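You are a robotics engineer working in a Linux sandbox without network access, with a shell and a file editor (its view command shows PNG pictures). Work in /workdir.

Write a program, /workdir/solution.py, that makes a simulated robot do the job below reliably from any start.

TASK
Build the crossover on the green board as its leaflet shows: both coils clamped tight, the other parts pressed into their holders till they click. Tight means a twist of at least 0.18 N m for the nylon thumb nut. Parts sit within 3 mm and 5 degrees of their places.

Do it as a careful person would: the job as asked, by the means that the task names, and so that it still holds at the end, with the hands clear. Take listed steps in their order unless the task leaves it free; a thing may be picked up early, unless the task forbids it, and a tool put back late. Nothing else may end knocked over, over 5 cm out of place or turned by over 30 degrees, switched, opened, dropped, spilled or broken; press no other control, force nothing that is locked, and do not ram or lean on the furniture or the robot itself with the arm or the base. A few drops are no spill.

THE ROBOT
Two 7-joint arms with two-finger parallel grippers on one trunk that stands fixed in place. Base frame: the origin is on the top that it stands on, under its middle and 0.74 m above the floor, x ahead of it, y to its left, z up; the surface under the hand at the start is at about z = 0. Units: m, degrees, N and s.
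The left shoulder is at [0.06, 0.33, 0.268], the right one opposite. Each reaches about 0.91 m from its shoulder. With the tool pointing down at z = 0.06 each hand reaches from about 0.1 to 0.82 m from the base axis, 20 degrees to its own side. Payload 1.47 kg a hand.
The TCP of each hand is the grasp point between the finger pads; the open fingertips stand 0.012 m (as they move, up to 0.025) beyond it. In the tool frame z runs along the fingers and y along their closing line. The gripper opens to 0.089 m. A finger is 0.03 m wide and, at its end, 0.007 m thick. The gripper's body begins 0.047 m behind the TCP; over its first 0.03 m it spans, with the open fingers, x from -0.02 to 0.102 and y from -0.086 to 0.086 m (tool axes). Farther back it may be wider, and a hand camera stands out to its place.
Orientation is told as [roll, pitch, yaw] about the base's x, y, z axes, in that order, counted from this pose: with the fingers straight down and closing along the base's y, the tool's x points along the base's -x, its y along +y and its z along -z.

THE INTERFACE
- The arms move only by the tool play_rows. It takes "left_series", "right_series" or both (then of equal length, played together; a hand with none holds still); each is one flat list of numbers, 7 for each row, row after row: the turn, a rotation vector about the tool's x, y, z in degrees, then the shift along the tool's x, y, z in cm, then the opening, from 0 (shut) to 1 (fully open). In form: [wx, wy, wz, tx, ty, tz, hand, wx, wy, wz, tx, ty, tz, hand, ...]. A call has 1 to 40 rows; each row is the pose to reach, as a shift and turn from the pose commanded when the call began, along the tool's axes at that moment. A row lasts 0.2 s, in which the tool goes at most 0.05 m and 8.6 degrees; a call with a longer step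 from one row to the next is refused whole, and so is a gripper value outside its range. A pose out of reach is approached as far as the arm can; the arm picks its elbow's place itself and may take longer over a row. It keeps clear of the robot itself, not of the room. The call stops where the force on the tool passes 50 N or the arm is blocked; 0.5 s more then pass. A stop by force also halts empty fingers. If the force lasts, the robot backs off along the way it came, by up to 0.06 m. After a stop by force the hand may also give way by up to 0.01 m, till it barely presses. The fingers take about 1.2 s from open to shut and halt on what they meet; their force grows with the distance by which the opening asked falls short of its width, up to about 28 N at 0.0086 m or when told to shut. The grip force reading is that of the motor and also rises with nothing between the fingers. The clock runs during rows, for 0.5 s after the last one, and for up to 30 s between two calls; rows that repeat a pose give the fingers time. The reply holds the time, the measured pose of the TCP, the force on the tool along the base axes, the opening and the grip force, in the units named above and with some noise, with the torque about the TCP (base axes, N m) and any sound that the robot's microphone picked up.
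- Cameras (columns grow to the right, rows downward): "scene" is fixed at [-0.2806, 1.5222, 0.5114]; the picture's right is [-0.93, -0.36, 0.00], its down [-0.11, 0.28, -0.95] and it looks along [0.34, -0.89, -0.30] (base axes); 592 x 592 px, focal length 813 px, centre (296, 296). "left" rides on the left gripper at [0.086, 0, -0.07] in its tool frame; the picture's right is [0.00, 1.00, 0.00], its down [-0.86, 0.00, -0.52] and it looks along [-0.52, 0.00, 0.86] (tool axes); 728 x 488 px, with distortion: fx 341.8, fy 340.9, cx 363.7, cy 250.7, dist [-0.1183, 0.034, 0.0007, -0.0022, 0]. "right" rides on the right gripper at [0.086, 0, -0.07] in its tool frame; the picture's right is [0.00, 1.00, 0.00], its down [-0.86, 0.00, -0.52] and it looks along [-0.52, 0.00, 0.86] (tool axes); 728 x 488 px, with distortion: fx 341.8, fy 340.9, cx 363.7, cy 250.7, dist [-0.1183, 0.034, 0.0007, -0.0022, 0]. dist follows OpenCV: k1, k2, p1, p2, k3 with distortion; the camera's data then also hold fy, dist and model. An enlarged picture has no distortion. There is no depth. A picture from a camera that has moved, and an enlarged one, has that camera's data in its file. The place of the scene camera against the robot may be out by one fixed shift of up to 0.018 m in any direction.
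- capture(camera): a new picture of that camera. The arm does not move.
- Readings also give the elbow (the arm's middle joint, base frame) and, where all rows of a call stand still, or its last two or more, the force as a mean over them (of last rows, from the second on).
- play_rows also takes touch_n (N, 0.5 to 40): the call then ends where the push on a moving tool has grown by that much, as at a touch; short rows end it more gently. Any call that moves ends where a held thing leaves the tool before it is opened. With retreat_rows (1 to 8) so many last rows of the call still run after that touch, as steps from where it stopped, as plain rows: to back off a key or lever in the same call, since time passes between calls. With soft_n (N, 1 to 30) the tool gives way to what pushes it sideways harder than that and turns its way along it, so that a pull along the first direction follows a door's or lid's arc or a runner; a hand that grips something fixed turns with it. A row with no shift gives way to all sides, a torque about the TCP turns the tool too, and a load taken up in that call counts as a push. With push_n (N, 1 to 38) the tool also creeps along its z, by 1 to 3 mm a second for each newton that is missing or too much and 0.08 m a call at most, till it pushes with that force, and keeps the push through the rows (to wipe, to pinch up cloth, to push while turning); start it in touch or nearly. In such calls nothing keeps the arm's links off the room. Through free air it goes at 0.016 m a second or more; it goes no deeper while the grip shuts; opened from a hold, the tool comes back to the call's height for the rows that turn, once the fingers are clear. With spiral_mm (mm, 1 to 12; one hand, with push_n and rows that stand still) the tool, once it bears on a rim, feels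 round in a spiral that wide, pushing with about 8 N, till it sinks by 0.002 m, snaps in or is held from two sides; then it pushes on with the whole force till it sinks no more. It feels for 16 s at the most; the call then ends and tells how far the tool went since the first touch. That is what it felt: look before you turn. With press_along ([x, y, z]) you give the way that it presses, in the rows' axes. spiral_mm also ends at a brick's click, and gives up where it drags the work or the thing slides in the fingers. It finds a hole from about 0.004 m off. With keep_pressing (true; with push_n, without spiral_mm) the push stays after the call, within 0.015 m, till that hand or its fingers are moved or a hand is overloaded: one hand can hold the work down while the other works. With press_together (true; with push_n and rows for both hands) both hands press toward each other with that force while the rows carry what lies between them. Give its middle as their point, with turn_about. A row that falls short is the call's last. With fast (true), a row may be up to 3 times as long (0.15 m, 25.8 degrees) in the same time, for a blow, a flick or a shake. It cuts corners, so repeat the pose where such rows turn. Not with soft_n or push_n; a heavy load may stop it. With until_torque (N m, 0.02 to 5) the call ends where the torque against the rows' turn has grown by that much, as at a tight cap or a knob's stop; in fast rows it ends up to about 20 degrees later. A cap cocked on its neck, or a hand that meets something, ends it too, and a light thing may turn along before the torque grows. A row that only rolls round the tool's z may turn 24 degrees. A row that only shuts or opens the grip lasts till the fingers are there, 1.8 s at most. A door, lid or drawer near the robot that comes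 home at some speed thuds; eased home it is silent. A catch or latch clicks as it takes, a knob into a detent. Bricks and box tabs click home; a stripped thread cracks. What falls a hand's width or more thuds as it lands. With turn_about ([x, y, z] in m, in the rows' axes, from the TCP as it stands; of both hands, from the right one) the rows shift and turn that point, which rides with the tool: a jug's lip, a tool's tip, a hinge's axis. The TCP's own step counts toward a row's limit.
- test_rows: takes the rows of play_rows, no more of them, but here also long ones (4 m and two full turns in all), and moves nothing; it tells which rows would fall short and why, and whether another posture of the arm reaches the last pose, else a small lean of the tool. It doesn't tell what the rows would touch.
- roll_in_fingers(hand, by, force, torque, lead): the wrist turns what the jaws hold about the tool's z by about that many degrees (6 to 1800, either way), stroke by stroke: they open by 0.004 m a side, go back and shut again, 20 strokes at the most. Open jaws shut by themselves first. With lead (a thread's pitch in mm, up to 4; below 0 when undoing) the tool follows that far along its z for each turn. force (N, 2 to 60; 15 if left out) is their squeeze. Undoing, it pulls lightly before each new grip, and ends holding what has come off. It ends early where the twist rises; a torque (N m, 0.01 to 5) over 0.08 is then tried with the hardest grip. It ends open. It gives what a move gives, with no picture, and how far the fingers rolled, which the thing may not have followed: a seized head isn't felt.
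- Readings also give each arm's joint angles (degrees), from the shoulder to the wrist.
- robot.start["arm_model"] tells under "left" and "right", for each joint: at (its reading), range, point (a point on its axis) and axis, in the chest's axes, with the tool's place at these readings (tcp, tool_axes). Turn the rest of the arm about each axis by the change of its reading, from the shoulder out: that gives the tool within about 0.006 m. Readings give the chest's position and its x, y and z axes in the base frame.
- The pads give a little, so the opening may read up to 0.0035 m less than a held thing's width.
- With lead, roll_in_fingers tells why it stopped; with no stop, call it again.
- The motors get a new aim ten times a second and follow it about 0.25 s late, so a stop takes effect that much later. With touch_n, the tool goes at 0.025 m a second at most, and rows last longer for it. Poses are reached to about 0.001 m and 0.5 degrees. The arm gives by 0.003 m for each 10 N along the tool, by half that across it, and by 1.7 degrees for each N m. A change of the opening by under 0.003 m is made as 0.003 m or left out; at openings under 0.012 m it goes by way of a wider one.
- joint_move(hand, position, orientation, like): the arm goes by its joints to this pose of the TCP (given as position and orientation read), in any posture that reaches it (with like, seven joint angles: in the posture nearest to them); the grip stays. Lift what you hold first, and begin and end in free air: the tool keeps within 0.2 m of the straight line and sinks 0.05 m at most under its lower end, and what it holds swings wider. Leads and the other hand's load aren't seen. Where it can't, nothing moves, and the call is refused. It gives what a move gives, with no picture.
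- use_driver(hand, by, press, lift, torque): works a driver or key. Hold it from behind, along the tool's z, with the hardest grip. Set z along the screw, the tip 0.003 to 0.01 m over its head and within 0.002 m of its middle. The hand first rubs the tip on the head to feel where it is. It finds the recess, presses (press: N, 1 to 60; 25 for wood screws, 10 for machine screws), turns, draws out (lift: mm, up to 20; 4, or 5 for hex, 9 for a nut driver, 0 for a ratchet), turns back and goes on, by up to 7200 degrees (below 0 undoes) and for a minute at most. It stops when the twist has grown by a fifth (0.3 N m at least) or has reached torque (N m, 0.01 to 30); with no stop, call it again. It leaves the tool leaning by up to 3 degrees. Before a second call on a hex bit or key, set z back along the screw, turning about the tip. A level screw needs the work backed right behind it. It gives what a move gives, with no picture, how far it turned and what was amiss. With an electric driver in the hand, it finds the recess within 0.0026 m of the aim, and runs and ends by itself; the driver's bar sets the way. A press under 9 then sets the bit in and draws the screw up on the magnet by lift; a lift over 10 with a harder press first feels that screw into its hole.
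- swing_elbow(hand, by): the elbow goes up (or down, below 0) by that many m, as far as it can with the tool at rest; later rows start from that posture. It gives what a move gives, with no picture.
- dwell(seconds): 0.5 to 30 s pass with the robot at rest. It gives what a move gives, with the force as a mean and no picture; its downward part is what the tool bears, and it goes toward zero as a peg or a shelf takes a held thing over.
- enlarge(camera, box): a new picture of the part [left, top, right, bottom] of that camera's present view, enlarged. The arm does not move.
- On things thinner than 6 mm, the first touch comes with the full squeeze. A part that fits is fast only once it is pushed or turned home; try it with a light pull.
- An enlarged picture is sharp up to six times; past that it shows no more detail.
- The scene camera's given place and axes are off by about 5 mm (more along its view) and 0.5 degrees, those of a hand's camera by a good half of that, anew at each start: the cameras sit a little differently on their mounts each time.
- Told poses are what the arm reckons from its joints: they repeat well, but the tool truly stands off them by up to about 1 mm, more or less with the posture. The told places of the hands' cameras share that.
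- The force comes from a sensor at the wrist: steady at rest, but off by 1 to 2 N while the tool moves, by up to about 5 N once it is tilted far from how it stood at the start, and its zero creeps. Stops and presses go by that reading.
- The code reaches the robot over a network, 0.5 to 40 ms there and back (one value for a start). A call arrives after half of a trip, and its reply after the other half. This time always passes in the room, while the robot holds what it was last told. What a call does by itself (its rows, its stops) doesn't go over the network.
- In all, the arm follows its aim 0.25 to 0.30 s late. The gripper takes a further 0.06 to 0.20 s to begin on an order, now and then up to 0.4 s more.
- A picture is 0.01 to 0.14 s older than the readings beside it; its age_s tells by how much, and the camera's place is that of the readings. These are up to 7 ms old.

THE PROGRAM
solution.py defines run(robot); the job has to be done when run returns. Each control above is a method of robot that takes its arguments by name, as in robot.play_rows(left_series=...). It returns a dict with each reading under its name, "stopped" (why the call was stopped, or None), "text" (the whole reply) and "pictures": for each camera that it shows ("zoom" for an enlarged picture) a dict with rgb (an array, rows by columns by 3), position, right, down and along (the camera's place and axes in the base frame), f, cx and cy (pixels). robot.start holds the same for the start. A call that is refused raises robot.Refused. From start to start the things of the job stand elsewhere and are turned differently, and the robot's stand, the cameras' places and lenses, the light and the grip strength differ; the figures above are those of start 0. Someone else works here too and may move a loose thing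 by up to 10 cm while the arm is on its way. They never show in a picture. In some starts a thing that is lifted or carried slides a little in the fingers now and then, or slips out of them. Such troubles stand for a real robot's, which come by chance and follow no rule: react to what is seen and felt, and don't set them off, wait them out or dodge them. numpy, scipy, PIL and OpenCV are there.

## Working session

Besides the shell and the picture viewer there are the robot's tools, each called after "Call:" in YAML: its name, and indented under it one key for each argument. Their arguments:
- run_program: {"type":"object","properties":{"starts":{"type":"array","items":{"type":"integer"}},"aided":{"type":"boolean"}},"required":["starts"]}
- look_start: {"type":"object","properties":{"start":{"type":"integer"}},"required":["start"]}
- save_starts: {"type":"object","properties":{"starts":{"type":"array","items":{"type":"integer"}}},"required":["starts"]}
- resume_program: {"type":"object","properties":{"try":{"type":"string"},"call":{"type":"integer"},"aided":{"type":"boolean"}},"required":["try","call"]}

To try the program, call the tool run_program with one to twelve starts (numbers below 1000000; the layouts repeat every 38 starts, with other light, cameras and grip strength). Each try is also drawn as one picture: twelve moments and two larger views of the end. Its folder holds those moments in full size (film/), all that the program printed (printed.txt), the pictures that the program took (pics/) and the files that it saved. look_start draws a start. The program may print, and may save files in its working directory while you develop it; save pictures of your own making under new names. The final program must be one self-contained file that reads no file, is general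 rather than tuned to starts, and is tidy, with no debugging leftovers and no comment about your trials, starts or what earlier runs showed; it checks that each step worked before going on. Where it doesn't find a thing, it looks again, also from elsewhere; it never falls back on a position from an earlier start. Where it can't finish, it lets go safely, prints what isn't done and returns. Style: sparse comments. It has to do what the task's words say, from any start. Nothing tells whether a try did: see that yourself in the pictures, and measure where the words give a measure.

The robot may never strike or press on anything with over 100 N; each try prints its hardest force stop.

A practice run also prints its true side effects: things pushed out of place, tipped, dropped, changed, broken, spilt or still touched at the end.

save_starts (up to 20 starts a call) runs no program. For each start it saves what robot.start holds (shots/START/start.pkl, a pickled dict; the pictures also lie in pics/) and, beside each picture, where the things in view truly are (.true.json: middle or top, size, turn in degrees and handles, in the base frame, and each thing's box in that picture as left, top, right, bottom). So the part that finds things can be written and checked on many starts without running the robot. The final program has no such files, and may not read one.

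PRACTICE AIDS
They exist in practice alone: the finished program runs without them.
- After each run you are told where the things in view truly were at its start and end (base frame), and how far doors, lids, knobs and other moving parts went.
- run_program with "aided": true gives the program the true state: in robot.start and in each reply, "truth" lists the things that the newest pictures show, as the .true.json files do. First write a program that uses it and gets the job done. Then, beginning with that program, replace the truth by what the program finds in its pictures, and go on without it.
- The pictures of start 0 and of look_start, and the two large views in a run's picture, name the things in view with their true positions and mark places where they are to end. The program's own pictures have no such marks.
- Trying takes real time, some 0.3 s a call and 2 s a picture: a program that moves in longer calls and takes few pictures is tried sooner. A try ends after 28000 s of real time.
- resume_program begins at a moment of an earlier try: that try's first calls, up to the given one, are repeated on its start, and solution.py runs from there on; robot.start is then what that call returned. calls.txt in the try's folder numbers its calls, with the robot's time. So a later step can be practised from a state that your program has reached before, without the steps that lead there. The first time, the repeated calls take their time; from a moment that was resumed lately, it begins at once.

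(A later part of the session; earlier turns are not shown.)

```bash
cd /workdir; cat src/f_watch.py
```

```text
# ---------------------------------------------------------------- keeping track of things

Find = namedtuple('Find', 'merit kind pose views')
SURVEY_HEIGHT = 0.36
# Where the left hand looks from, as x, y and yaw; the right hand's are their mirror images.
OUTLOOKS = [(0.3, 0.2, 0), (0.28, 0.3, -90), (0.44, 0.25, 180), (0.22, 0.1, 180), (0.44, 0.58, 180), (0.2, 0.6, 180),
            (0.28, 0.45, 90)]
LIKELY, SURE_LEANING, SURE = 0.42, 0.52, 0.58


def rests_alike(matrix, other):
    return apart(matrix, other) < 0.012 and np.abs(matrix[2, :3]) @ np.abs(other[2, :3]) > 0.9


def same_way_round(matrix, other):
    return matrix if matrix[:3, 2] @ other[:3, 2] > 0 else matrix @ FLIP


class Watcher(Planner):
    def look(self, arm):
        return View(self.robot.capture(camera=arm.name)['pictures'][arm.name], arm, self.arms)

    def look_from(self, goals, arms):
        """A view from one of these tool poses, the earlier the better; none if they are all out of reach."""
        ways = [(way.cost + 0.15 * rank, way)
                for arm in arms for rank, way in enumerate(self.ways(arm, goals, OPEN, 0)) if way]
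        for _, way in sorted(ways, key=lambda pair: pair[0])[:3]:
            try:
                self.hover(way)
            except NoWay:
                continue
            if way.arm.opening < OPEN - 3 * MM:
                self.grip(way.arm, OPEN)
            return [self.look(way.arm)]
        return []

    def look_round(self, swing=0):
        views = []
        for arm, (x, y, yaw) in product(self.arms, OUTLOOKS):
            place = (x, y * arm.side, SURVEY_HEIGHT)
            views += self.look_from([downward(place, (yaw + swing + more) * arm.side) for more in (0, 15, -15)], [arm])
        return views

    def survey(self):
        """Finds the board, the leaflet, the parts and whatever else stands on the table."""
        for arm in self.arms:
            self.move(arm, shift((SURVEY_HEIGHT - arm.tool[2, 3]) * Z) @ arm.aim)
        views = []
        for swing in (0, 40):
            views += self.look_round(swing)
            for arm in self.arms:
                arm.table_chroma = table_chroma([view for view in views if view.arm is arm])
            self.board = find_board(views)
            if self.board is not None:
                break
        else:
            raise Stuck('the board is not to be seen')
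        foot = find_leaflet(views, self.board)
        self.scenery = [] if foot is None else leaflet_solids(foot)
        self.clutter, self.floor = Clutter(views, board_solids(self.board)[:1]), 0
        self.clutter.clear(self.solids())
        arms = sorted(self.arms, key=lambda arm: arm.side * self.board[1, 3])
        close = [view for arm in arms for yaw in (90, 180, -90) for view in self.look_at_board(arm, yaw)]
        close += [view for view in views if np.linalg.norm(view.eye - self.board[:3, 3]) < 0.6]
        for arm, swing in zip(arms[::-1], (0.5, 0)):
            mine = [view for view in close if view.arm is arm]
            if mine:
                self.board = calibrate(arm, mine, self.board, self.scenery[:2], swing)
        self.things = [Thing(step.kind, self.board, lost=True) for step in STEPS]
        self.place_lost(views, LIKELY)

    def look_at_board(self, arm, yaw):
        inward = unit((arm.base - self.board[:3, 3]) * (1, 1, 0))
        over, offsets = self.board[:3, 3] + 0.16 * Z, (0, 0.04, 0.08, -0.04, 0.12, -0.08, 0.16)
        return self.look_from([downward(over + inward * offset, yaw) for offset in offsets], [arm])

    def standing(self, skip):
        return board_solids(self.board)[:1] + self.scenery[:2] + self.part_solids(skip)

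    def is_vacant(self, kind, matrix, skip):
        """Whether a part may lie here."""
        solids = self.body + self.standing(skip)[int(on_board(kind, matrix)):]
        return (distances(foot_of(kind, matrix) + 5 * MM * Z, solids).min() > 4 * MM
                and matrix[0, 3] > -0.12 and apart(matrix, self.board) < 0.7)

    def spot(self, views, kind, colour, skip=None, leaning=False):
        """Parts of a kind that the views seem to show, apart from those that are known."""
        hiding, poses = self.standing(skip), []
        guessed = [guess for view in views for guess in guesses(view, kind, table_blots(view, colour, hiding), 0)]
        for view in views if leaning else ():
            guessed += guesses(view, kind, board_blots(view, colour, hiding), BOARD_TOP + 4 * MM)
        for _, matrix in sorted(guessed, key=lambda guess: guess[0]):
            if self.is_vacant(kind, matrix, skip) and not any(rests_alike(matrix, other) for other in poses):
                poses.append(matrix)
        finds = [find for matrix in poses for find in self.examine(views, kind, matrix, leaning)]
        return [find for find in finds if self.is_vacant(kind, find.pose, skip)]

    def examine(self, views, kind, matrix, leaning=False):
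        views = sorted((view for view in views if shows(view, kind, matrix, self.scenery[:2])),
                       key=lambda view: apart(view.camera, matrix))[:4]
        if not views:
            return []
        matrix, quality, colour, table = fit_resting(views, kind, matrix, leaning)
        merit = (quality + 0.2 * colour * (kind not in COILS)) * min(0.5 + 2 * table, 1)
        glimpsed = len(views) == 1 and apart(views[0].camera, matrix) > 0.3
        return [Find(merit - 0.07 * glimpsed, kind, matrix, views)]

    def accept(self, thing, find):
        stayed = not thing.lost and rests_alike(find.pose, thing.pose) and thing.kind.shape != 'disc'
        matrix = same_way_round(find.pose, thing.pose) if stayed else find.pose
        thing.pose, surety = directed(find.views, thing.kind, matrix, min(thing.surety, 15) * stayed)
        thing.surety, thing.lost = surety / len(find.views), False
        self.clutter.clear([solid_of(thing.kind, thing.pose)])

    def place_lost(self, views, least, leaning=False):
        for washed_out in (False, True):
            kinds = dict.fromkeys(thing.kind for thing in self.things if thing.lost)
            colours = {kind: 'any' if washed_out else kind.colour for kind in kinds}
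            finds = [find for kind in kinds for find in self.spot(views, kind, colours[kind], leaning=leaning)]
            for find in sorted(finds, key=lambda find: -find.merit):
                thing = next((thing for thing in self.things if thing.lost and thing.kind is find.kind), None)
                if thing and find.merit > least and self.is_vacant(find.kind, find.pose, thing):
                    self.accept(thing, find)

    def search(self, thing):
        """Looks for a lost part, first where it was last and then all round."""
        views = []
        for yaw in (180, 90, -90, 0):
            inward = unit((0.3, 0, 0) - thing.pose[:3, 3] * (1, 1, 0))
            goals = [downward(thing.pose[:3, 3] * (1, 1, 0) + inward * offset + height * Z, yaw + swing)
                     for height, offset in ((0.2, 0), (0.25, 0.06), (0.32, 0.14)) for swing in (0, 30, -30)]
            views += self.look_from(goals, self.arms)
            self.place_lost(views, SURE if len(views) < 3 else LIKELY)
            if not thing.lost:
                return
        self.place_lost(views, SURE_LEANING, leaning=True)
        if thing.lost:
            views += self.look_round(20)
            self.place_lost(views, LIKELY)
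            self.place_lost(views, SURE_LEANING, leaning=True)

    def candidates(self, kind):
        for thing in self.things:
            if thing.kind is kind and thing.lost:
                self.search(thing)
        things = [thing for thing in self.things if thing.kind is kind and not thing.seated and not thing.lost]
        if not things:
            raise Stuck(f'the {kind.name} is not to be seen')
        return things

    def sight(self, arm, thing):
        """Finds a part anew from the hand that hovers over it."""
        views = [self.look(arm)]
        finds = self.examine(views, thing.kind, thing.pose)
        finds += [find for colour in (thing.kind.colour, 'any') for find in self.spot(views, thing.kind, colour, thing)]
        find = max(finds, key=lambda find: find.merit - 0.05 * (not rests_alike(find.pose, thing.pose)), default=None)
        if not find or find.merit < LIKELY:
            thing.lost = True
            raise Trouble(f'the {thing.kind.name} is no longer where it was')
        self.accept(thing, find)

    def see_held(self, view, arm):
        """The pose of the part that an arm holds."""
        kind, matrix = arm.load.kind, arm.tool @ inverse(arm.hold)
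        fitted, quality = fit_held(view, kind, matrix, arm.tool)
        return fitted if quality > 0.2 else matrix

    def check_way_round(self, views, arm, matrix):
        thing = arm.load
        thing.pose, thing.surety = directed(views, thing.kind, matrix, min(thing.surety, 8))
        arm.hold = plain_hold(thing.kind, inverse(thing.pose) @ arm.tool)
        if not np.allclose(thing.pose, matrix):
            raise Trouble(f'the {thing.kind.name} is the other way round')

    def inspect(self, arm, over_board=False):
        """Finds how a part sits in the hand, and where the board under it is."""
        view = self.look(arm)
        matrix = self.see_held(view, arm)
        arm.hold = plain_hold(arm.load.kind, inverse(matrix) @ arm.tool)
        if over_board:
            hiding = self.part_solids() + [solid_of(arm.load.kind, matrix)]
            board, quality = fit_board([view], self.board, on_table(0.0015, 0.3), hiding)
            if quality > 0.35:
                self.board = board

    def inspect_offer(self, giver, taker):
        """Finds the part between the hands from both their cameras."""
        views = [self.look(giver), self.look(taker)]
        matrix = self.see_held(views[0], giver)
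        giver.hold = inverse(matrix) @ giver.tool
        middle = nearest_on_ray(views[1].eye, self.see_held(views[1], giver)[:3, 3], views[0].eye, matrix[:3, 3])
        self.check_way_round(views[:1 + (giver.load.kind.shape == 'can')], giver, pose(matrix[:3, :3], middle))
        return giver.tool @ inverse(giver.hold)
```

```bash
cd /workdir; cat src/g_build.py src/e_plan.py
```

```text
# ---------------------------------------------------------------- doing the job

class Builder(Watcher):
    def holder(self):
        return next((arm for arm in self.arms if arm.load), None)

    def fit(self, step):
        """Brings a part to its place, one move at a time from however things stand."""
        self.barred, misses = [], 0
        for _ in range(MOVES_PER_STEP):
            try:
                arm, seaters = self.holder(), self.seaters(step)
                if not arm:
                    self.pick(step, seaters)
                    misses = 0
                    continue
                way = self.seating(arm, arm.hold, step) if misses < 2 and held_from_above(step.kind, arm.hold) else None
                holds = [hold for hold in taker_holds(step.kind, arm.hold, self.lean) if misses < 2
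                         and self.seating(self.other(arm), hold, step)]
                if way:
                    return self.seat(way, step)
                if holds:
                    self.hand_over(arm, holds, step)
                else:
                    self.lay_down(arm, seaters)
            except Trouble as trouble:
                print(f'{step.label}: {trouble}')
                misses += 1
        raise Stuck(f'the {step.kind.name} could not be brought to {step.label}')

    def choose(self, step, seaters):
        things = self.candidates(step.kind)
        picks = [(self.onward_picks(thing, [thing.pose], seaters)[0], thing) for thing in things]
        picks = [pair for pair in picks if pair[0]]
        if picks:
            return min(picks, key=lambda pair: pair[0].way.cost)
        for onward, thing in product((seaters, None), things):
            pick = self.relay_pick(thing, onward)
            if pick:
                return pick, thing
        for thing in things:
            thing.lost, self.barred = True, []
        raise Trouble(f'no way to take hold of the {step.kind.name}')

    def pick(self, step, seaters):
        for attempt in range(8):
            (way, hold), thing = self.choose(step, seaters)
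            arm, width = way.arm, grip_width(step.kind, hold)
            self.hover(way)
            self.grip(arm, width + PLAY)
            self.sight(arm, thing)
            goal = self.regrasp(thing, way.goal, hold)
            if goal is not None and self.can_descend(arm, goal, thing):
                break
            if goal is not None or attempt > 1:
                self.barred.append((arm, way.goal if goal is None else goal))
        else:
            raise Trouble(f'the {step.kind.name} is not where it can be taken')
        above = shift((way.hover - way.goal)[:3, 3]) @ goal
        self.move_freely(arm, above)
        self.move(arm, goal, step=0.005, touch_n=5)
        if np.linalg.norm((arm.tool - goal)[:3, 3]) > 3 * MM:
            self.barred.append((arm, goal))
            self.grip(arm, arm.opening + 0.008)
            self.move_freely(arm, above)
            raise Trouble('the hand met something on its way down')
        tool = goal @ shift((inverse(goal) @ arm.tool)[:3, 3] * (1, 0, 1))
        self.grip(arm, 0)
        part = squared(step.kind, goal @ inverse(hold), tool[:3, 1], arm.width)
        if part is None:
            self.grip(arm, max(arm.width, width) + PLAY)
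            self.move_freely(arm, above)
            raise Trouble(f'the fingers did not close on the {step.kind.name}')
        arm.load, arm.hold = thing, plain_hold(step.kind, inverse(part) @ tool)
        self.move_freely(arm, above)

    def lay_down(self, arm, seaters):
        thing = arm.load
        self.inspect(arm)
        way = seaters and self.laying(arm, thing, arm.hold, seaters) or self.laying(arm, thing, arm.hold, None)
        if not way:
            raise Stuck(f'there is no room to lay the {thing.kind.name} down')
        self.hover(way)
        self.move_freely(arm, shift(0.03 * Z) @ way.goal)
        self.move(arm, shift(-0.01 * Z) @ way.goal, step=0.003, touch_n=3)
        self.release(arm, PLAY)
        thing.pose = settled(thing.kind, thing.pose)
        self.move_freely(arm, way.hover)

    def release(self, arm, play):
        thing, arm.load = arm.load, None
        thing.pose = arm.tool @ inverse(arm.hold)
        self.grip(arm, arm.width + play)

    def hand_over(self, giver, holds, step):
        thing, taker = giver.load, self.other(giver)
        offer, (way, hold) = self.exchange(giver, holds)
        self.hover(offer)
        self.grip(taker, thing.kind.size[1] + PLAY)
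        self.hover(way)
        part = self.inspect_offer(giver, taker)
        holds = [fresh for fresh in taker_holds(thing.kind, giver.hold, self.lean)
                 if np.allclose(fresh[:3, :3], hold[:3, :3])]
        if not holds:
            raise Trouble(f'the {thing.kind.name} has slid in the fingers')
        goal = part @ holds[0]
        above = goal @ shift(-np.linalg.norm((way.hover - way.goal)[:3, 3]) * Z)
        self.move_freely(taker, above)
        self.move(taker, goal, step=0.005, touch_n=4)
        hold = holds[0] @ shift((inverse(goal) @ taker.tool)[:3, 3] * (1, 0, 1))
        if hold[2, 3] - holds[0][2, 3] < 3 * MM:
            self.grip(taker, 0)
        self.check_load(giver)
        if abs(taker.width - thing.kind.size[1]) > 4 * MM:
            self.grip(taker, max(taker.width, thing.kind.size[1]) + PLAY)
            self.move_freely(taker, above)
            raise Trouble(f'the {taker.name} hand did not get hold of the {thing.kind.name}')
        self.release(giver, PLAY)
        taker.load, taker.hold = thing, hold
        self.move_freely(giver, giver.aim @ shift(-0.06 * Z))

    def seat(self, way, step):
        arm, thing, kind = way.arm, way.arm.load, step.kind
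        self.hover(way)
        self.inspect(arm, over_board=True)
        if not held_from_above(kind, arm.hold):
            raise Trouble(f'the {kind.name} has slid in the fingers')
        goals = [seat_pose(self.board, step) @ spin @ arm.hold for spin in spins(kind)]
        goal = max(goals, key=lambda goal: goal[:3, 0] @ arm.tool[:3, 0])
        above = shift((way.hover - way.goal)[:3, 3]) @ goal
        entry = RIM_HEIGHT.get(kind.shape, STUD_OVER_COIL + kind.size[2] * (kind is not NUT))
        self.move_freely(arm, shift((entry + 0.012) * Z) @ goal)
        self.move(arm, shift(-3 * MM * Z) @ goal, step=0.002, touch_n=4)
        settle = self.screw_down if kind is NUT else self.slip_on if kind.shape == 'disc' else self.press_in
        try:
            settle(arm, goal, entry)
            if arm.load:
                self.release(arm, 0.008)
            thing.pose, thing.seated = seat_pose(self.board, step), True
        finally:
            self.move(arm, shift(-height_over(arm, above) * Z) @ arm.aim)

    def slip_on(self, arm, goal, entry):
        if height_over(arm, goal) > entry - MM:
            self.press(arm, 9, pause=2, spiral_mm=4)
        if height_over(arm, goal) > 1.5 * MM:
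            self.move(arm, shift(-(height_over(arm, goal) + 3 * MM) * Z) @ arm.aim, step=0.003, touch_n=9)
        if height_over(arm, goal) > entry / 4:
            raise Trouble('the coil does not go over its stud')

    def screw_down(self, arm, goal, entry):
        self.press(arm, 9, pause=2, spiral_mm=3)
        if height_over(arm, goal) > entry - MM:
            raise Trouble('the nut does not find its stud')
        nut, arm.load, turned = arm.load, None, 0
        for _ in range(4):
            reply = self.roll(arm, nut, 1800, torque=NUT_TORQUE)
            turned += reply['fingers rolled']
            if 'torque asked' in reply['text']:
                if turned > NUT_LEAST_TURN:
                    return
                break
        for _ in range(4):
            if 'still held' in self.roll(arm, nut, -1800)['text']:
                arm.load, arm.opening = nut, 0
                raise Trouble('the nut does not run down its thread')
        raise Stuck('the nut neither gets tight nor comes off')

    def roll(self, arm, nut, degrees, **limit):
        reply = self.call('roll_in_fingers', hand=arm.name, by=degrees, lead=float(np.sign(degrees)), **limit)
        arm.aim, arm.opening = arm.tool, arm.width
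        if arm.width < NUT.size[0] - 5 * MM:
            self.grip(arm, NUT.size[0] + PLAY)
            self.lose(arm, nut)
        return reply

    def press_in(self, arm, goal, entry):
        for force in (12, 26, 35):
            if force > 12 and height_over(arm, goal) > entry - 3.5 * MM:
                self.press(arm, force, pause=2, spiral_mm=4)
            self.press(arm, force)
            if arm.load.seated:
                return
        arm.load.surety = 0
        raise Trouble(f'the {arm.load.kind.name} does not click home')

    def wind_up(self):
        try:
            if self.holder():
                self.lay_down(self.holder(), None)
            for arm in self.arms:
                self.park(arm)
        except (Stuck, Trouble) as why:
            print(f'The hands are not put away: {why}')


def height_over(arm, goal):
    return arm.tool[2, 3] - goal[2, 3]


def run(robot):
    builder, left = Builder(robot), list(STEPS)
    try:
        builder.survey()
        while left:
            builder.fit(left[0])
            left.pop(0)
    except (Stuck, Trouble) as why:
        print(f'Stopped: {why}. Not done:', ', '.join(f'{step.kind.name} at {step.label}' for step in left))
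    builder.wind_up()

# ---------------------------------------------------------------- choosing grasps

Pick = namedtuple('Pick', 'way hold')
PLAY = 0.014
TABLE_GAP = 0.0015
TILTS = (0, 15, -15, 30, -28, 45, 62)
EXCHANGE_GAP = 0.003
EXCHANGE_PLACES = [(0.28, 0, 0.21), (0.24, 0, 0.25), (0.3, 0, 0.34)]


def seat_pose(board, step):
    return board @ frame(Y, Z, np.add(step.place, step.kind.size[2] / 2 * Z))


def spins(kind):
    """Turns about its own axis that leave a part as it is."""
    return [turn(yaw * Z) for yaw in (range(0, 360, 20) if kind.shape != 'box' else [0])]


def nearest_alike(kind, matrix, other):
    """Of the poses in which a part looks the same, the one that is nearest to another."""
    if kind.shape == 'box':
        return matrix
    axis = matrix[:3, 2] * (np.sign(matrix[:3, 2] @ other[:3, 2]) if kind in COILS else 1)
    if axis @ other[:3, 2] < 0:
        return matrix
    return pose((onto(other[:3, 2], axis) @ other)[:3, :3], matrix[:3, 3])


def top_holds(kind, lean, height=0.0):
    """Holds from above for seating a part, with the fingertips at least this far over its foot."""
    least = {'disc': 0.002 if kind is NUT else 0.005, 'box': 0.009, 'can': 0.016}[kind.shape]
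    tips = max(least, height) - kind.size[2] / 2 + FINGER_HALF * np.sin(np.radians(lean))
    return [frame(side * X, -Z, tips * Z) @ turn(angle * Y) @ shift(-fingertip(kind.size[1]) * Z)
            for side in ((1, -1) if kind.shape == 'box' else (1,)) for angle in {lean, -lean}]


def is_long(kind):
    """Whether a finger of one hand fits between the other's fingers on the part's ends."""
    return kind.size[0] > 2 * FINGER_HALF + 0.01


def side_hold(kind, face):
    """Hold on the ends of a lying part that leaves its top free for the other hand."""
    length, depth, height = kind.size
    covered = height / 2 + 0.008 if is_long(kind) else height / 2 + (0.003 if kind.shape == 'can' else -0.002)
    tcp = face * (fingertip(length) + TABLE_GAP - depth / 2) * Y + (covered - height / 2 - FINGER_HALF) * Z
    return frame(-Z, -face * Y, tcp)


def held_from_above(kind, hold):
    """Whether a part can be seated as it is held, without the fingers meeting the rim."""
    tips = placed(hold, [(side * FINGER_HALF, 0, fingertip(kind.size[1])) for side in (1, -1)])[:, 2] + kind.size[2] / 2
    return (hold[2, 2] < (-0.998 if kind is NUT else -0.96) and abs(hold[1, 1]) > 0.95 and abs(hold[0, 3]) < 0.01
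            and tips.min() > RIM_HEIGHT.get(kind.shape, -0.001) + 0.001 and tips.mean() < kind.size[2] - 0.005)


def plain_hold(kind, hold):
    """The same hold on a round part, told so that it closes along y from above and along x from the side."""
    if kind in COILS and hold[2, 2] > 0:
        hold = turn(180 * X) @ hold
    if kind.shape == 'box' or abs(hold[2, 1]) > 0.5:
        return hold
    closing = np.degrees(np.arctan2(hold[1, 1], hold[0, 1]))
    wanted = -90 if hold[2, 2] < -0.9 else 180 * round(closing / 180)
    return turn((wanted - closing) * Z) @ hold


def squared(kind, matrix, closing, width):
    """A part's pose once the fingers have shut on it to this width; None if the width does not fit it."""
    if abs(2 * reach_along(kind, matrix, closing) - width - MM) < 3.5 * MM:
        return matrix
    for axis in np.argsort(-np.abs(closing @ matrix[:3, :3]))[:2]:
        along = matrix[:3, axis] * np.sign(closing @ matrix[:3, axis])
        if abs(kind.size[axis] - width - MM) < 3.5 * MM and along @ closing > 0.5:
            return pose((onto(along, closing) @ matrix)[:3, :3], matrix[:3, 3])
    return None


def settled(kind, matrix):
    """A pose laid flat on the table, on the face that is nearest to facing down."""
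    up = np.argmax(np.abs(matrix[2, :3]))
    if kind.shape == 'box':
        flat = onto(matrix[:3, up] * np.sign(matrix[2, up]), Z) @ matrix
    elif up == 2:
        flat = frame(X, Z if kind in COILS else Z * np.sign(matrix[2, 2]), 0)
    else:
        level = unit(matrix[:3, 2] * (1, 1, 0))
        flat = frame(np.cross(Z, level), level, 0)
    return pose(flat[:3, :3], (*matrix[:2, 3], reach_along(kind, flat, Z)))


def taker_holds(kind, hold, lean):
    """Holds from above that keep clear of the fingers that have the part now."""
    if abs(hold[0, 1]) < 0.95 or hold[2, 0] > -0.9 or kind.shape == 'disc':
        return []
    tip = fingertip(kind.size[0])
    edge = placed(hold, [(-FINGER_HALF, 0, tip), (-FINGER_HALF, 0, tip - kind.size[1] - 0.015)])
    height = 0 if is_long(kind) else edge[:, 2].max() + kind.size[2] / 2 + EXCHANGE_GAP
    holds = top_holds(kind, lean, height) if height < kind.size[2] - 0.007 else []
    return holds + [turn(180 * Z) @ hold for hold in holds if kind.shape == 'can']


def loose_grasp(thing, yaw, tilt, offset, lift):
    """A tool pose that closes on a part in a level direction, tilted about it and set off to the side."""
    closing = heading(yaw)
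    across = np.cross(Z, closing)
    tool = frame(across, -Z, 0) @ turn(tilt * Y)
    lean = np.sign(tilt) or 1
    corner = (-lean * FINGER_HALF, 0, fingertip(2 * reach_along(thing.kind, thing.pose, closing)))
    foot = foot_of(thing.kind, thing.pose) + (TABLE_GAP + lift) * Z
    return shift(foot + across * (offset - lean * FINGER_HALF * (1 - abs(tilt) / 45)) - placed(tool, corner)) @ tool


def loose_grasps(thing):
    """Grasps that only serve to move a part, the plainest first, each with how poor it is."""
    level = next(axis for axis in thing.pose[:3, :3].T if abs(axis[2]) < 0.6)
    square = np.degrees(np.arctan2(level[1], level[0]))
    stands_round = thing.kind.shape != 'box' and abs(thing.pose[2, 2]) > 0.8
    lifts, rated = (0.001, 0.0085) if on_board(thing.kind, thing.pose) else (0,), []
    for yaw, tilt, offset, lift in product(range(0, 360, 10), TILTS, np.arange(-3, 4) * 0.004, lifts):
        skew = 0 if stands_round else abs((yaw + 45) % 90 - 45)
        if skew <= 10 or not (tilt and offset):
            poor = skew / 12 + abs(tilt) / 25 + abs(offset) * 120 + lift * 80
            rated.append((poor, loose_grasp(thing, square + yaw, tilt, offset, lift)))
    return sorted(rated, key=lambda pair: pair[0])


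def resting_poses(thing, hold, onward):
    """Ways to lay a held part on the table; when onward, only those that bring it nearer to its place."""
    kind, poses = thing.kind, []
    flat_only = kind.shape == 'disc' and not hub_up(kind, thing.pose)
    for rest in (turn(angle * X) for angle in ((0, 180, 90, -90) if flat_only else (90, -90, 0, 180))):
        camera_side, closing, pointing, _ = (rest @ hold)[2]
        useful = settled(kind, rest)[2, 2] > (0.5 if flat_only else -0.5)
        if camera_side > -0.6 and abs(closing) < 0.3 and pointing < -0.35 and (useful or not onward):
            poses.append(rest)
    return poses if onward else poses + [pose((downward(0, 0) @ inverse(hold))[:3, :3], 0)]


def fall(kind, rest, hold):
    """How far a part stays over the table when it is set down, because the fingers reach below it."""
    hand = hand_balls(grip_width(kind, hold))[:16]
    lowest = (placed(rest @ hold, hand[:, :3])[:, 2] - hand[:, 3]).min()
    return max(TABLE_GAP - lowest - reach_along(kind, rest, Z), 0)


class Planner(Mover):
    lean = 0

    def seating(self, arm, hold, step):
        seat = seat_pose(self.board, step)
        goals = [seat @ spin @ hold for spin in spins(step.kind)]
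        return self.best_way(arm, goals, step.kind.size[1] + 0.008, straight=True)

    def seaters(self, step):
        """The holds with which each arm can seat the step's part, and how awkward that is."""
        for self.lean in (0, 13):
            holds = top_holds(step.kind, self.lean)
            ways = [(self.seating(arm, hold, step), hold) for arm in self.arms for hold in holds]
            seaters = [Pick(way, hold) for way, hold in ways if way]
            if seaters:
                return seaters
        raise Stuck(f'neither hand reaches {step.label}')

    def onward_picks(self, thing, poses, seaters):
        """For each pose of a part, the best pick that needs no stop on the table afterwards."""
        kind, best = thing.kind, [None] * len(poses)
        upright = poses[0][2, 2] > 0.98
        face = np.sign(poses[0][2, 1])
        if upright:
            options = [(way.arm, way.cost, spin, hold) for way, hold in seaters for spin in spins(kind)]
        elif abs(poses[0][2, 1]) > 0.98 and kind.shape != 'disc':
            options = [(self.other(way.arm), way.cost, np.eye(4), side_hold(kind, face)) for way, _ in seaters]
        else:
            return best
        for arm in self.arms:
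            mine = [(i, *option[1:]) for i in range(len(poses)) for option in options if option[0] is arm]
            if not mine:
                continue
            goals = [poses[i] @ spin @ hold for i, _, spin, hold in mine]
            ways = self.ways(arm, goals, kind.size[upright * 1] + PLAY, skip=thing)
            for way, (i, later, _, hold) in zip(ways, mine):
                if way and (best[i] is None or way.cost + later < best[i].way.cost):
                    best[i] = Pick(way._replace(cost=way.cost + later), hold)
        return best

    def laying(self, arm, thing, hold, seaters):
        """A way to lay a held part on the table; given seaters, so that it can be taken on from there."""
        kind, width = thing.kind, grip_width(thing.kind, hold)
        for rest, spot in product(resting_poses(thing, hold, seaters), self.free_spots(thing)):
            tool = shift((reach_along(kind, rest, Z) + fall(kind, rest, hold)) * Z) @ rest @ hold
            turns = [shift(spot) @ turn(yaw * Z) for yaw in range(0, 360, 30)]
            ways = self.ways(arm, [turned @ tool for turned in turns], width + PLAY, skip=thing)
            pairs = [(way, turned @ settled(kind, rest)) for way, turned in zip(ways, turns) if way]
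            if kind.shape == 'disc':
                pairs = sorted(pairs, key=lambda pair: pair[0].cost)[:1]
            if not pairs:
                continue
            if not seaters or hub_up(kind, thing.pose) and self.relay_pick(Thing(kind, pairs[0][1]), seaters):
                return pairs[0][0]
            picks = self.onward_picks(thing, [lies for _, lies in pairs], seaters)
            rated = [(way.cost + pick.way.cost, way) for (way, _), pick in zip(pairs, picks) if pick]
            if rated:
                return min(rated, key=lambda pair: pair[0])[1]
        return None

    def free_spots(self, thing):
        spots = self.clutter.cells[self.clutter.bare][::3]
        spots = spots[(spots[:, 0] > 0.11) & (np.linalg.norm(spots - self.board[:3, 3], axis=1) < 0.42)]
        room = self.room(spots, thing) - np.linalg.norm(thing.kind.size) / 2
        off_ring = [np.abs(np.linalg.norm(spots - arm.base, axis=1) - 0.45) - 0.17 for arm in self.arms]
        merit = np.minimum(room, 0.05) - 0.3 * np.maximum(off_ring, 0).sum(0)
        chosen = [thing.pose[:3, 3]]
        for i in np.argsort(-merit):
            if room[i] > 0.015 and all(np.linalg.norm(spots[i] - spot) > 0.07 for spot in chosen):
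                chosen.append(spots[i])
        return chosen[1:9]

    def relay_pick(self, thing, seaters):
        """A pick after which the part can be laid down where it is easier to take."""
        picks, tried = [], 0
        for poor, grasp in loose_grasps(thing) + [(np.inf, None)]:
            while picks and picks[0].way.cost < poor + 0.8:
                pick, tried = picks.pop(0), tried + 1
                if self.laying(pick.way.arm, thing, pick.hold, seaters):
                    return pick
                if tried > 15:
                    return None
            if grasp is None:
                return None
            hold = plain_hold(thing.kind, inverse(thing.pose) @ grasp)
            rests, width = resting_poses(thing, hold, seaters), grip_width(thing.kind, hold) + PLAY
            if rests and width < OPEN:
                poor += 60 * fall(thing.kind, rests[0], hold)
                ways = [self.ways(arm, [grasp], width, skip=thing)[0] for arm in self.arms]
                picks += [Pick(way._replace(cost=way.cost + poor), hold) for way in ways if way]
                picks.sort(key=lambda pick: pick.way.cost)

    def regrasp(self, thing, planned, hold):
        """The planned grasp on the part as it is seen now; None if it lies otherwise than thought."""
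        goal = nearest_alike(thing.kind, thing.pose, planned @ inverse(hold)) @ hold
        change = inverse(planned) @ goal
        return goal if np.linalg.norm(change[:3, 3]) < 0.02 and np.linalg.norm(rotation_of(change)) < 20 else None

    def can_descend(self, arm, goal, thing):
        joints, reached = arm.follow(goal[None], arm.joints[None], 10)
        gap, height = self.gaps(arm, joints, arm.opening, thing)
        return reached[0] and gap[0] > 0 and height[0] > 0 and self.reaches(arm, goal)

    def meetings(self, giver, holds, place, least):
        """Pairs of ways for the giver and the taker to meet at a place with the part upright between them."""
        taker, kind = self.other(giver), giver.load.kind
        parts = [shift(place) @ turn(yaw * Z) for yaw in range(0, 360, 15)]
        parts = [part for part in parts if (part @ giver.hold)[1, 2] * giver.side < -0.6]
        goals = [part @ giver.hold for part in parts]
        offers = self.ways(giver, goals, giver.width + PLAY, 0.09, straight=True, least=least)
        offers = [(way, part) for way, part in zip(offers, parts) if way]
        for offer, part in sorted(offers, key=lambda pair: pair[0].cost)[:3]:
            joints = giver.follow(offer.goal[None], offer.joints[None])[0]
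            middles, radii = giver.balls(joints, giver.width)
            far = np.linalg.norm(middles[0] - place, axis=1) > 0.13
            for hold in holds:
                back = kind.size[2] / 2 - hold[2, 3] + fingertip(kind.size[1]) + 0.03
                take = self.ways(taker, [part @ hold], kind.size[1] + PLAY, back,
                                 neighbour=(middles[:, far], radii[far]), straight=True)[0]
                if take:
                    yield offer._replace(joints=joints[0], hover=offer.goal), Pick(take, hold)

    def exchange(self, giver, holds):
        places = np.add(EXCHANGE_PLACES, np.clip(0.4 * self.board[1, 3], -0.12, 0.12) * Y)
        for least in (TRANSIT_GAPS[0], LEAST_GAP):
            pairs = [pair for place in places for pair in self.meetings(giver, holds, place, least)]
            if pairs:
                return min(pairs, key=lambda pair: pair[0].cost + pair[1].way.cost + 8 * pair[0].goal[2, 3])
        raise Trouble('the hands find no place to meet')
```

```bash
cd /workdir; sed -n 1,330p src/c_vision.py
```

```text
# ---------------------------------------------------------------- pictures

MARGIN = 50
NEAR = np.ones((5, 5), np.uint8)
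BEVEL = {'disc': 0.0001, 'box': 0.00023, 'can': 0.001}
HUB = (0.018, 0.018, 0.004)
COMPASS = np.array([heading(yaw)[:2] for yaw in np.arange(0, 360, 22.5)])
HALF_TURN = np.array([turn(yaw * Z) for yaw in range(0, 180, 6)])
FLIP = turn(180 * Y)
FULL_EDGE = 16000
SLIDE_DOUBT = 4
DARK, DIM, BRIGHT = range(3)
TABLE, GREY, GREEN, BLUE, RED, ORANGE, YELLOW = range(7)
# Each hue as logarithms of red and blue over green, counted from the table's.
PALETTE = {
    TABLE: [(0, 0), (0.04, -0.08)],
    GREY: [(-0.14, 0.25)],
    GREEN: [(-0.38, 0.07), (-0.7, -0.08)],
    BLUE: [(-0.3, 0.62), (-0.55, 0.82)],
    RED: [(0.3, 0.17), (0.7, 0.03), (1.2, 0.08)],
    ORANGE: [(0.27, -0.22), (0.45, -0.6), (0.52, -1.1)],
    YELLOW: [(-0.08, -0.45), (0, -0.8), (0.08, -1.2)],
}


def sample(image, pixels):
    grid = np.float32(pixels).reshape(-1, pixels.shape[-2], 2)
    values = cv2.remap(image, grid, None, cv2.INTER_NEAREST if image.dtype == np.uint8 else cv2.INTER_LINEAR)
    return values.reshape(pixels.shape[:-1] + image.shape[2:])


def grown(mask, pixels):
    brush = cv2.getStructuringElement(cv2.MORPH_ELLIPSE, (2 * abs(pixels) + 1,) * 2)
    return (cv2.dilate if pixels > 0 else cv2.erode)(np.uint8(mask), brush) > 0


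class View:
    """A picture from a hand's camera, without distortion."""

    def __init__(self, picture, arm, arms):
        self.arm, self.tool, rgb = arm, arm.tool, picture['rgb']
        self.focal = np.array([picture['f'], picture.get('fy', picture['f'])])
        self.centre = np.array([picture['cx'], picture['cy']])
        self.filled = np.ones(rgb.shape[:2], np.uint8)
        if 'dist' in picture:
            lens = np.vstack([np.c_[np.diag(self.focal), self.centre], Z])
            size = tuple(side + 2 * MARGIN for side in rgb.shape[1::-1])
            maps = cv2.initUndistortRectifyMap(lens, np.array(picture['dist']), None,
                                               lens + np.outer(X + Y, MARGIN * Z), size, cv2.CV_32FC1)
            rgb = cv2.remap(rgb, *maps, cv2.INTER_CUBIC, borderMode=cv2.BORDER_REPLICATE)
            self.filled, self.centre = cv2.remap(self.filled, *maps, cv2.INTER_NEAREST), self.centre + MARGIN
        self.rgb, self.masks = rgb, {}
        self.balls = [each.balls(each.joints[None], each.width) for each in arms]
        self.fixed = TRUNK + arms[0].pedestal + arms[1].pedestal

    @property
    def camera(self):
        return self.tool @ self.arm.mount

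    @property
    def eye(self):
        return self.camera[:3, 3]

    def project(self, points):
        local = placed(inverse(self.camera), points)
        return local[..., :2] / np.maximum(local[..., 2:], 0.01) * self.focal + self.centre

    def on_level(self, pixels, height):
        rays = np.insert((pixels - self.centre) / self.focal, 2, 1, -1) @ self.camera[:3, :3].T
        return self.eye + rays * (height - self.eye[2]) / np.minimum(rays[..., 2:], -0.01)

    def cover(self, solids):
        mask = np.zeros_like(self.filled)
        for solid in solids:
            points = placed(solid.pose, corners(solid))
            points = points[(points - self.eye) @ self.camera[:3, 2] > 0.02]
            if len(points) > 2:
                cv2.fillConvexPoly(mask, cv2.convexHull(np.int32(self.project(points) * 8)), 1, shift=3)
        return mask > 0

    @cached_property
    def shown(self):
        """Where the picture is not taken up by the robot."""
        mask = self.filled & ~self.cover(self.fixed)
        for middles, radii in self.balls:
            depths = (middles[0] - self.eye) @ self.camera[:3, 2]
            for pixel, radius, depth in zip(self.project(middles[0]), radii, depths):
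                if depth > radius + 0.02:
                    cv2.circle(mask, np.int32(pixel), int(self.focal[0] * (radius + 2 * MM) / depth), 0, -1)
        return mask

    def values(self, channels=slice(3)):
        return cv2.GaussianBlur(np.float32(self.rgb[..., channels]) + 12, (0, 0), 0.8)

    def chroma(self):
        tones = np.log(self.values())
        return tones[..., ::2] - tones[..., 1:2]

    def steps(self):
        """Gradients of the tones, with their angles doubled so that both ways across an edge count alike."""
        steps = np.zeros((2, *self.filled.shape), np.float32)
        for values in map(self.values, range(3)):
            level = cv2.dilate(values, NEAR) + cv2.erode(values, NEAR)
            right, down = (cv2.Sobel(values, -1, *order, scale=1 / 4) / level for order in ((1, 0), (0, 1)))
            steps += right ** 2 - down ** 2, 2 * right * down
        return steps / 3

    @cached_property
    def steepness(self):
        return np.sqrt(cv2.magnitude(*self.steps()))

    @cached_property
    def edges(self):
        """A pyramid of the edges, in which weak and strong ones peak alike."""
        peaks = cv2.dilate(self.steepness, NEAR)
        levels = [np.int16(np.dstack(FULL_EDGE * self.steps() / (peaks ** 2 + 0.018 ** 2)))]
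        while len(levels) < 5:
            levels.append(cv2.pyrDown(levels[-1]))
        return levels

    @cached_property
    def hues(self):
        red, blue = cv2.split(self.chroma() - self.arm.table_chroma)
        hues, least = np.zeros_like(self.filled), np.inf
        for hue, colours in PALETTE.items():
            misfit = np.min([(red - r) ** 2 + (blue - b) ** 2 for r, b in colours], 0)
            hues[misfit < least], least = hue, np.minimum(misfit, least)
        return hues

    def contrast(self, values):
        """Logarithm of the values over those of the table nearby."""
        tones, table = np.log(values), np.float32(self.hues == TABLE) + 1e-3
        sums = [cv2.GaussianBlur(cv2.resize(image, None, fx=1 / 8, fy=1 / 8, interpolation=cv2.INTER_AREA), (0, 0), 4)
                for image in (tones * table, table)]
        return tones - cv2.resize(sums[0] / sums[1], tones.shape[::-1])

    @cached_property
    def shades(self):
        return np.uint8(np.digitize(self.contrast(self.values().max(2)), (-1, 0.1)))

    @cached_property
    def unlike_table(self):
        red, green, blue = (self.contrast(self.values(channel)) for channel in range(3))
        lighter, tinted = np.max([red, green, blue], 0) > 0.18, np.hypot(red - green, blue - green) > 0.16
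        return lighter | tinted | (self.shades == DARK)


# ---------------------------------------------------------------- fitting shapes to edges

def ring(radius, height, count=48):
    angles = np.linspace(0, 2 * np.pi, count + 1)
    return np.c_[radius * np.cos(angles), radius * np.sin(angles), np.full(count + 1, height)]


def corners(solid):
    if solid.round:
        return np.vstack([ring(solid.round, side * solid.half[2], 24) for side in (1, -1)])
    return np.array(list(product((1, -1), repeat=3))) * solid.half


def pieces(line):
    return np.stack([line[:-1], line[1:]], 1)


def straight(start, end, pitch):
    return pieces(np.linspace(start, end, int(np.linalg.norm(end - start) / pitch) + 4)[1:-1])


def outline(solid, eye, pitch=0.002):
    """The edges of a solid that face the eye, in short pieces."""
    eye, half, lines = placed(inverse(solid.pose), eye), solid.half, []
    if solid.round:
        for side in (1, -1):
            arcs = pieces(ring(solid.round, side * half[2], int(2 * np.pi * solid.round / pitch) + 8))
            lines.append(arcs[(side * eye[2] > half[2]) | (arcs.mean(1)[:, :2] @ eye[:2] > solid.round ** 2)])
            swing = side * np.arccos(solid.round / max(np.hypot(*eye[:2]), solid.round))
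            foot = solid.round * heading(np.degrees(np.arctan2(eye[1], eye[0]) + swing))
            lines.append(straight(foot - half * Z, foot + half * Z, pitch)[:None if swing else 0])
    else:
        for axis, *sides in product(range(3), (1, -1), (1, -1)):
            outward, way = np.roll((0, *sides), axis), np.roll(X, axis)
            if (outward * eye > half).any():
                lines.append(straight((outward - way) * half, (outward + way) * half, pitch))
    return placed(solid.pose, np.vstack(lines))


def polygon(*points):
    return np.vstack([np.linspace(start, end, 4)[:-1] for start, end in zip(points, points[1:])] + [points[-1]]) * MM


def fittings(kind):
    """Outlines of the holes and metal pieces on a part, each with the normal of its face."""
    length, depth, height = np.array(kind.size) / 2
    if kind.shape == 'disc':
        return [(ring(0.0028 if kind is NUT else 0.0033, side * height, 12), side * Z) for side in (1, -1)]
    if kind.shape == 'can':
        return [(ring(length - 0.0025, height, 32), Z)]
    contact = polygon((0, 3, 2), (0, 3, 6), (0, -3, 6), (0, -3, 2))
    lines = [(contact + (side * length, 0, -height), side * X) for side in (1, -1)]
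    for x in (0.006, -0.006) if kind is PLUG else ():
        hole = polygon((-2.75, 0, 0), (2.75, 0, 0), (2.75, 0, 5.5), (-2.75, 0, 5.5), (-2.75, 0, 0))
        lines += [(hole + (x, side * depth, 0), side * Y) for side in (1, -1)]
        lines.append((ring(0.0026, height + 0.0003, 10) + x * X, Z))
    return lines


def lettering(kind):
    """Points in the band of print on a part, each with the normal of its face."""
    length, depth, height = kind.size
    if kind.shape == 'can':
        return [(normal * length / 2 + (0.16 * height + z) * Z, normal) for normal in ring(1, 0, 40) for z in (MM, -MM)]
    spots = product((1, -1), np.arange(-0.3 * length, 0.3 * length, 0.0015), (MM, -MM)) if kind is not PLUG else ()
    return [((x, side * depth / 2, 0.23 * height + z), side * Y) for side, x, z in spots]


def nut_edges(eye):
    """The knurled head, and the near side of the hub as far as the head leaves it in sight."""
    head_size = np.subtract(NUT.size, (MM, MM, HUB[2]))
    head = outline(block(shift(HUB[2] / 2 * Z), head_size, True), eye)
    hub = outline(block(shift(-head_size[2] / 2 * Z), HUB, True), eye)
    middles = hub.mean(1)
    open_to_view = (middles[:, 2] + head_size[2] / 2 - HUB[2] / 2) / HUB[2] < -2 * unit(eye)[2]
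    return np.vstack([head, hub[open_to_view & (middles[:, :2] @ eye[:2] > 0)]])


def can_edges(size, eye):
    """A can's edges; its near end shows the inner edge of the bevel."""
    bevel = BEVEL['can']
    edges = outline(block(np.eye(4), size - 2 * bevel * Z, True), eye)
    near = (np.abs(edges[..., 2] * np.sign(eye[2]) - size[2] / 2 + bevel) < 1e-6).all(1) & (abs(eye[2]) > size[2] / 2)
    edges[near] *= 1 + 2 * bevel * np.array((-1, -1, 1)) / size
    return edges


def part_edges(kind, matrix, eye, plain):
    """The edges of a part that face the eye; when plain, without the marks that tell which way round it is."""
    local, size = placed(inverse(matrix), eye), np.array(kind.size)
    if kind is NUT:
        edges = nut_edges(local)
    elif kind.shape == 'can':
        edges = can_edges(size, local)
    else:
        edges = outline(block(np.eye(4), size - 2 * BEVEL[kind.shape], kind.shape == 'disc'), local)
    if not plain or kind.shape == 'disc':
        marks = [pieces(line) for line, normal in fittings(kind) if unit(local - line[0]) @ normal > 0.2]
        edges = np.vstack([edges] + marks)
    return placed(matrix, edges)


def silver_evidence(view, kind, matrix, scale):
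    """Whether the top of a can steps down in brightness all round, as at the edge of its silver end."""
    radius, top = kind.size[0] / 2, kind.size[2] / 2
    facing, red = unit(placed(inverse(matrix), view.eye) - top * Z)[2], np.log(view.values(0))
    slips = scale * ground((-2.5, 2.6), (-2.5, 2.6), 0.5).reshape(-1, 1, 3)[..., :2]
    inner, outer = (sample(red, view.project(placed(matrix, ring(radius - inset, top, 24))) + slips)
                    for inset in (0.0035, 0.0016))
    step = np.percentile(inner - outer, 25, axis=1).max()
    enough = 0.4 * (max(facing, 0.3) * min(scale / 2, 1)) ** 2
    return 30 * np.clip(step / enough - 1, -1, 1) * np.interp(facing, (0.2, 0.35), (0, 1))


def mark_evidence(view, kind, matrix):
    """Counts the print and fittings that show where this pose has them, less those that are missing."""
    lines = fittings(kind) if kind.shape == 'box' else []
    marks = lettering(kind) + [(point, normal) for line, normal in lines for point in line]
    points, normals = (np.array(column) for column in zip(*marks))
    facing = (unit(placed(inverse(matrix), view.eye) - points) * normals).sum(1)
    pixels = view.project(placed(matrix, points))
    scale = view.focal[0] * MM / np.linalg.norm(view.eye - matrix[:3, 3])
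    seen = np.clip(sample(view.steepness, pixels + scale / 4 * COMPASS[::2, None]).max(0) / 0.04 - 1, -0.5, 1)
    evidence = seen @ (np.clip(2 * facing - 0.5, 0, 1) * sample(view.filled, pixels))
    if kind.shape == 'can':
        evidence = evidence / 2 + silver_evidence(view, kind, matrix, scale)
    return evidence * min(scale / 2, 1) ** 2


def directed(views, kind, matrix, bias=0):
    """A pose or its flip, whichever the marks bear out, and by how much."""
    if kind.shape == 'disc':
        return matrix, np.inf
    lead = bias + sum(mark_evidence(view, kind, matrix) - mark_evidence(view, kind, matrix @ FLIP) for view in views)
    return matrix if lead >= 0 else matrix @ FLIP, abs(lead)


def rims(board, margin=0.0):
    solids = []
    for kind, _, place in STEPS:
        if kind.shape != 'disc':
            rim, height = 2 * (RIM_WIDTH[kind.shape] + margin), RIM_HEIGHT[kind.shape]
            size = (kind.size[1] + rim, kind.size[0] + rim, height)
            solids.append(block(board @ shift(place + height / 2 * Z), size, kind.shape == 'can'))
    return solids


def board_edges(board, eye):
    sheet = block(board, (*np.multiply(BOARD_HALF, 2), 0))
    mouths = [block(solid.pose @ shift(solid.half * Z), solid.half * (2, 2, 0), solid.round > 0)
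              for solid in rims(board, -0.003)]
    tops = [outline(solid, placed(solid.pose, Z), 0.004) for solid in [sheet] + mouths]
    return np.vstack(tops + [outline(solid, eye, 0.004) for solid in rims(board)])


def evolve(merit, size, count, rounds):
    """The offset, in standard deviations, at which a merit is greatest."""
    random, mean, root = np.random.default_rng(0), np.zeros(size), np.eye(size)
    for number in range(rounds):
        tries = mean + random.normal(size=(count * (1 if number else 3), size)) @ root.T
        best = tries[np.argsort(-merit(tries, root))[:count // 8]]
        root = np.linalg.cholesky((best - mean).T @ (best - mean) / len(best) + 1e-8 * np.eye(size))
        mean = best.mean(0)
    return mean


def align(sights, spread, caution=0.003, count=160, rounds=16):
    """Small moves that lay edges onto those in the pictures, and how well they then lie.

    A sight is a view, the edges' pieces and the frames in which they may move. For each frame the
    spread gives how far, as three shifts and three turns.
    """
    spread, fits = np.ravel(spread), []
    for view, edges, frames in sights:
        points, ends = edges.mean(1), view.project(edges)
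        pixels, (right, down) = view.project(points), (ends[:, 1] - ends[:, 0]).T
        moves = [np.broadcast_to(axis, points.shape) if shifts else np.cross(np.radians(axis), points - matrix[:3, 3])
                 for matrix in frames for shifts in (True, False) for axis in matrix[:3, :3].T]
        slopes = [(view.project(points + 1e-3 * far * move) - pixels) * 1e3 for far, move in zip(spread, moves) if far]
        facing = np.c_[down ** 2 - right ** 2, -2 * right * down] / (np.hypot(right, down)[:, None] + 1e-6)
        if len(edges):
            fits.append((view, np.float32(pixels), np.float32(slopes).reshape(len(slopes), -1), np.float32(facing)))
```

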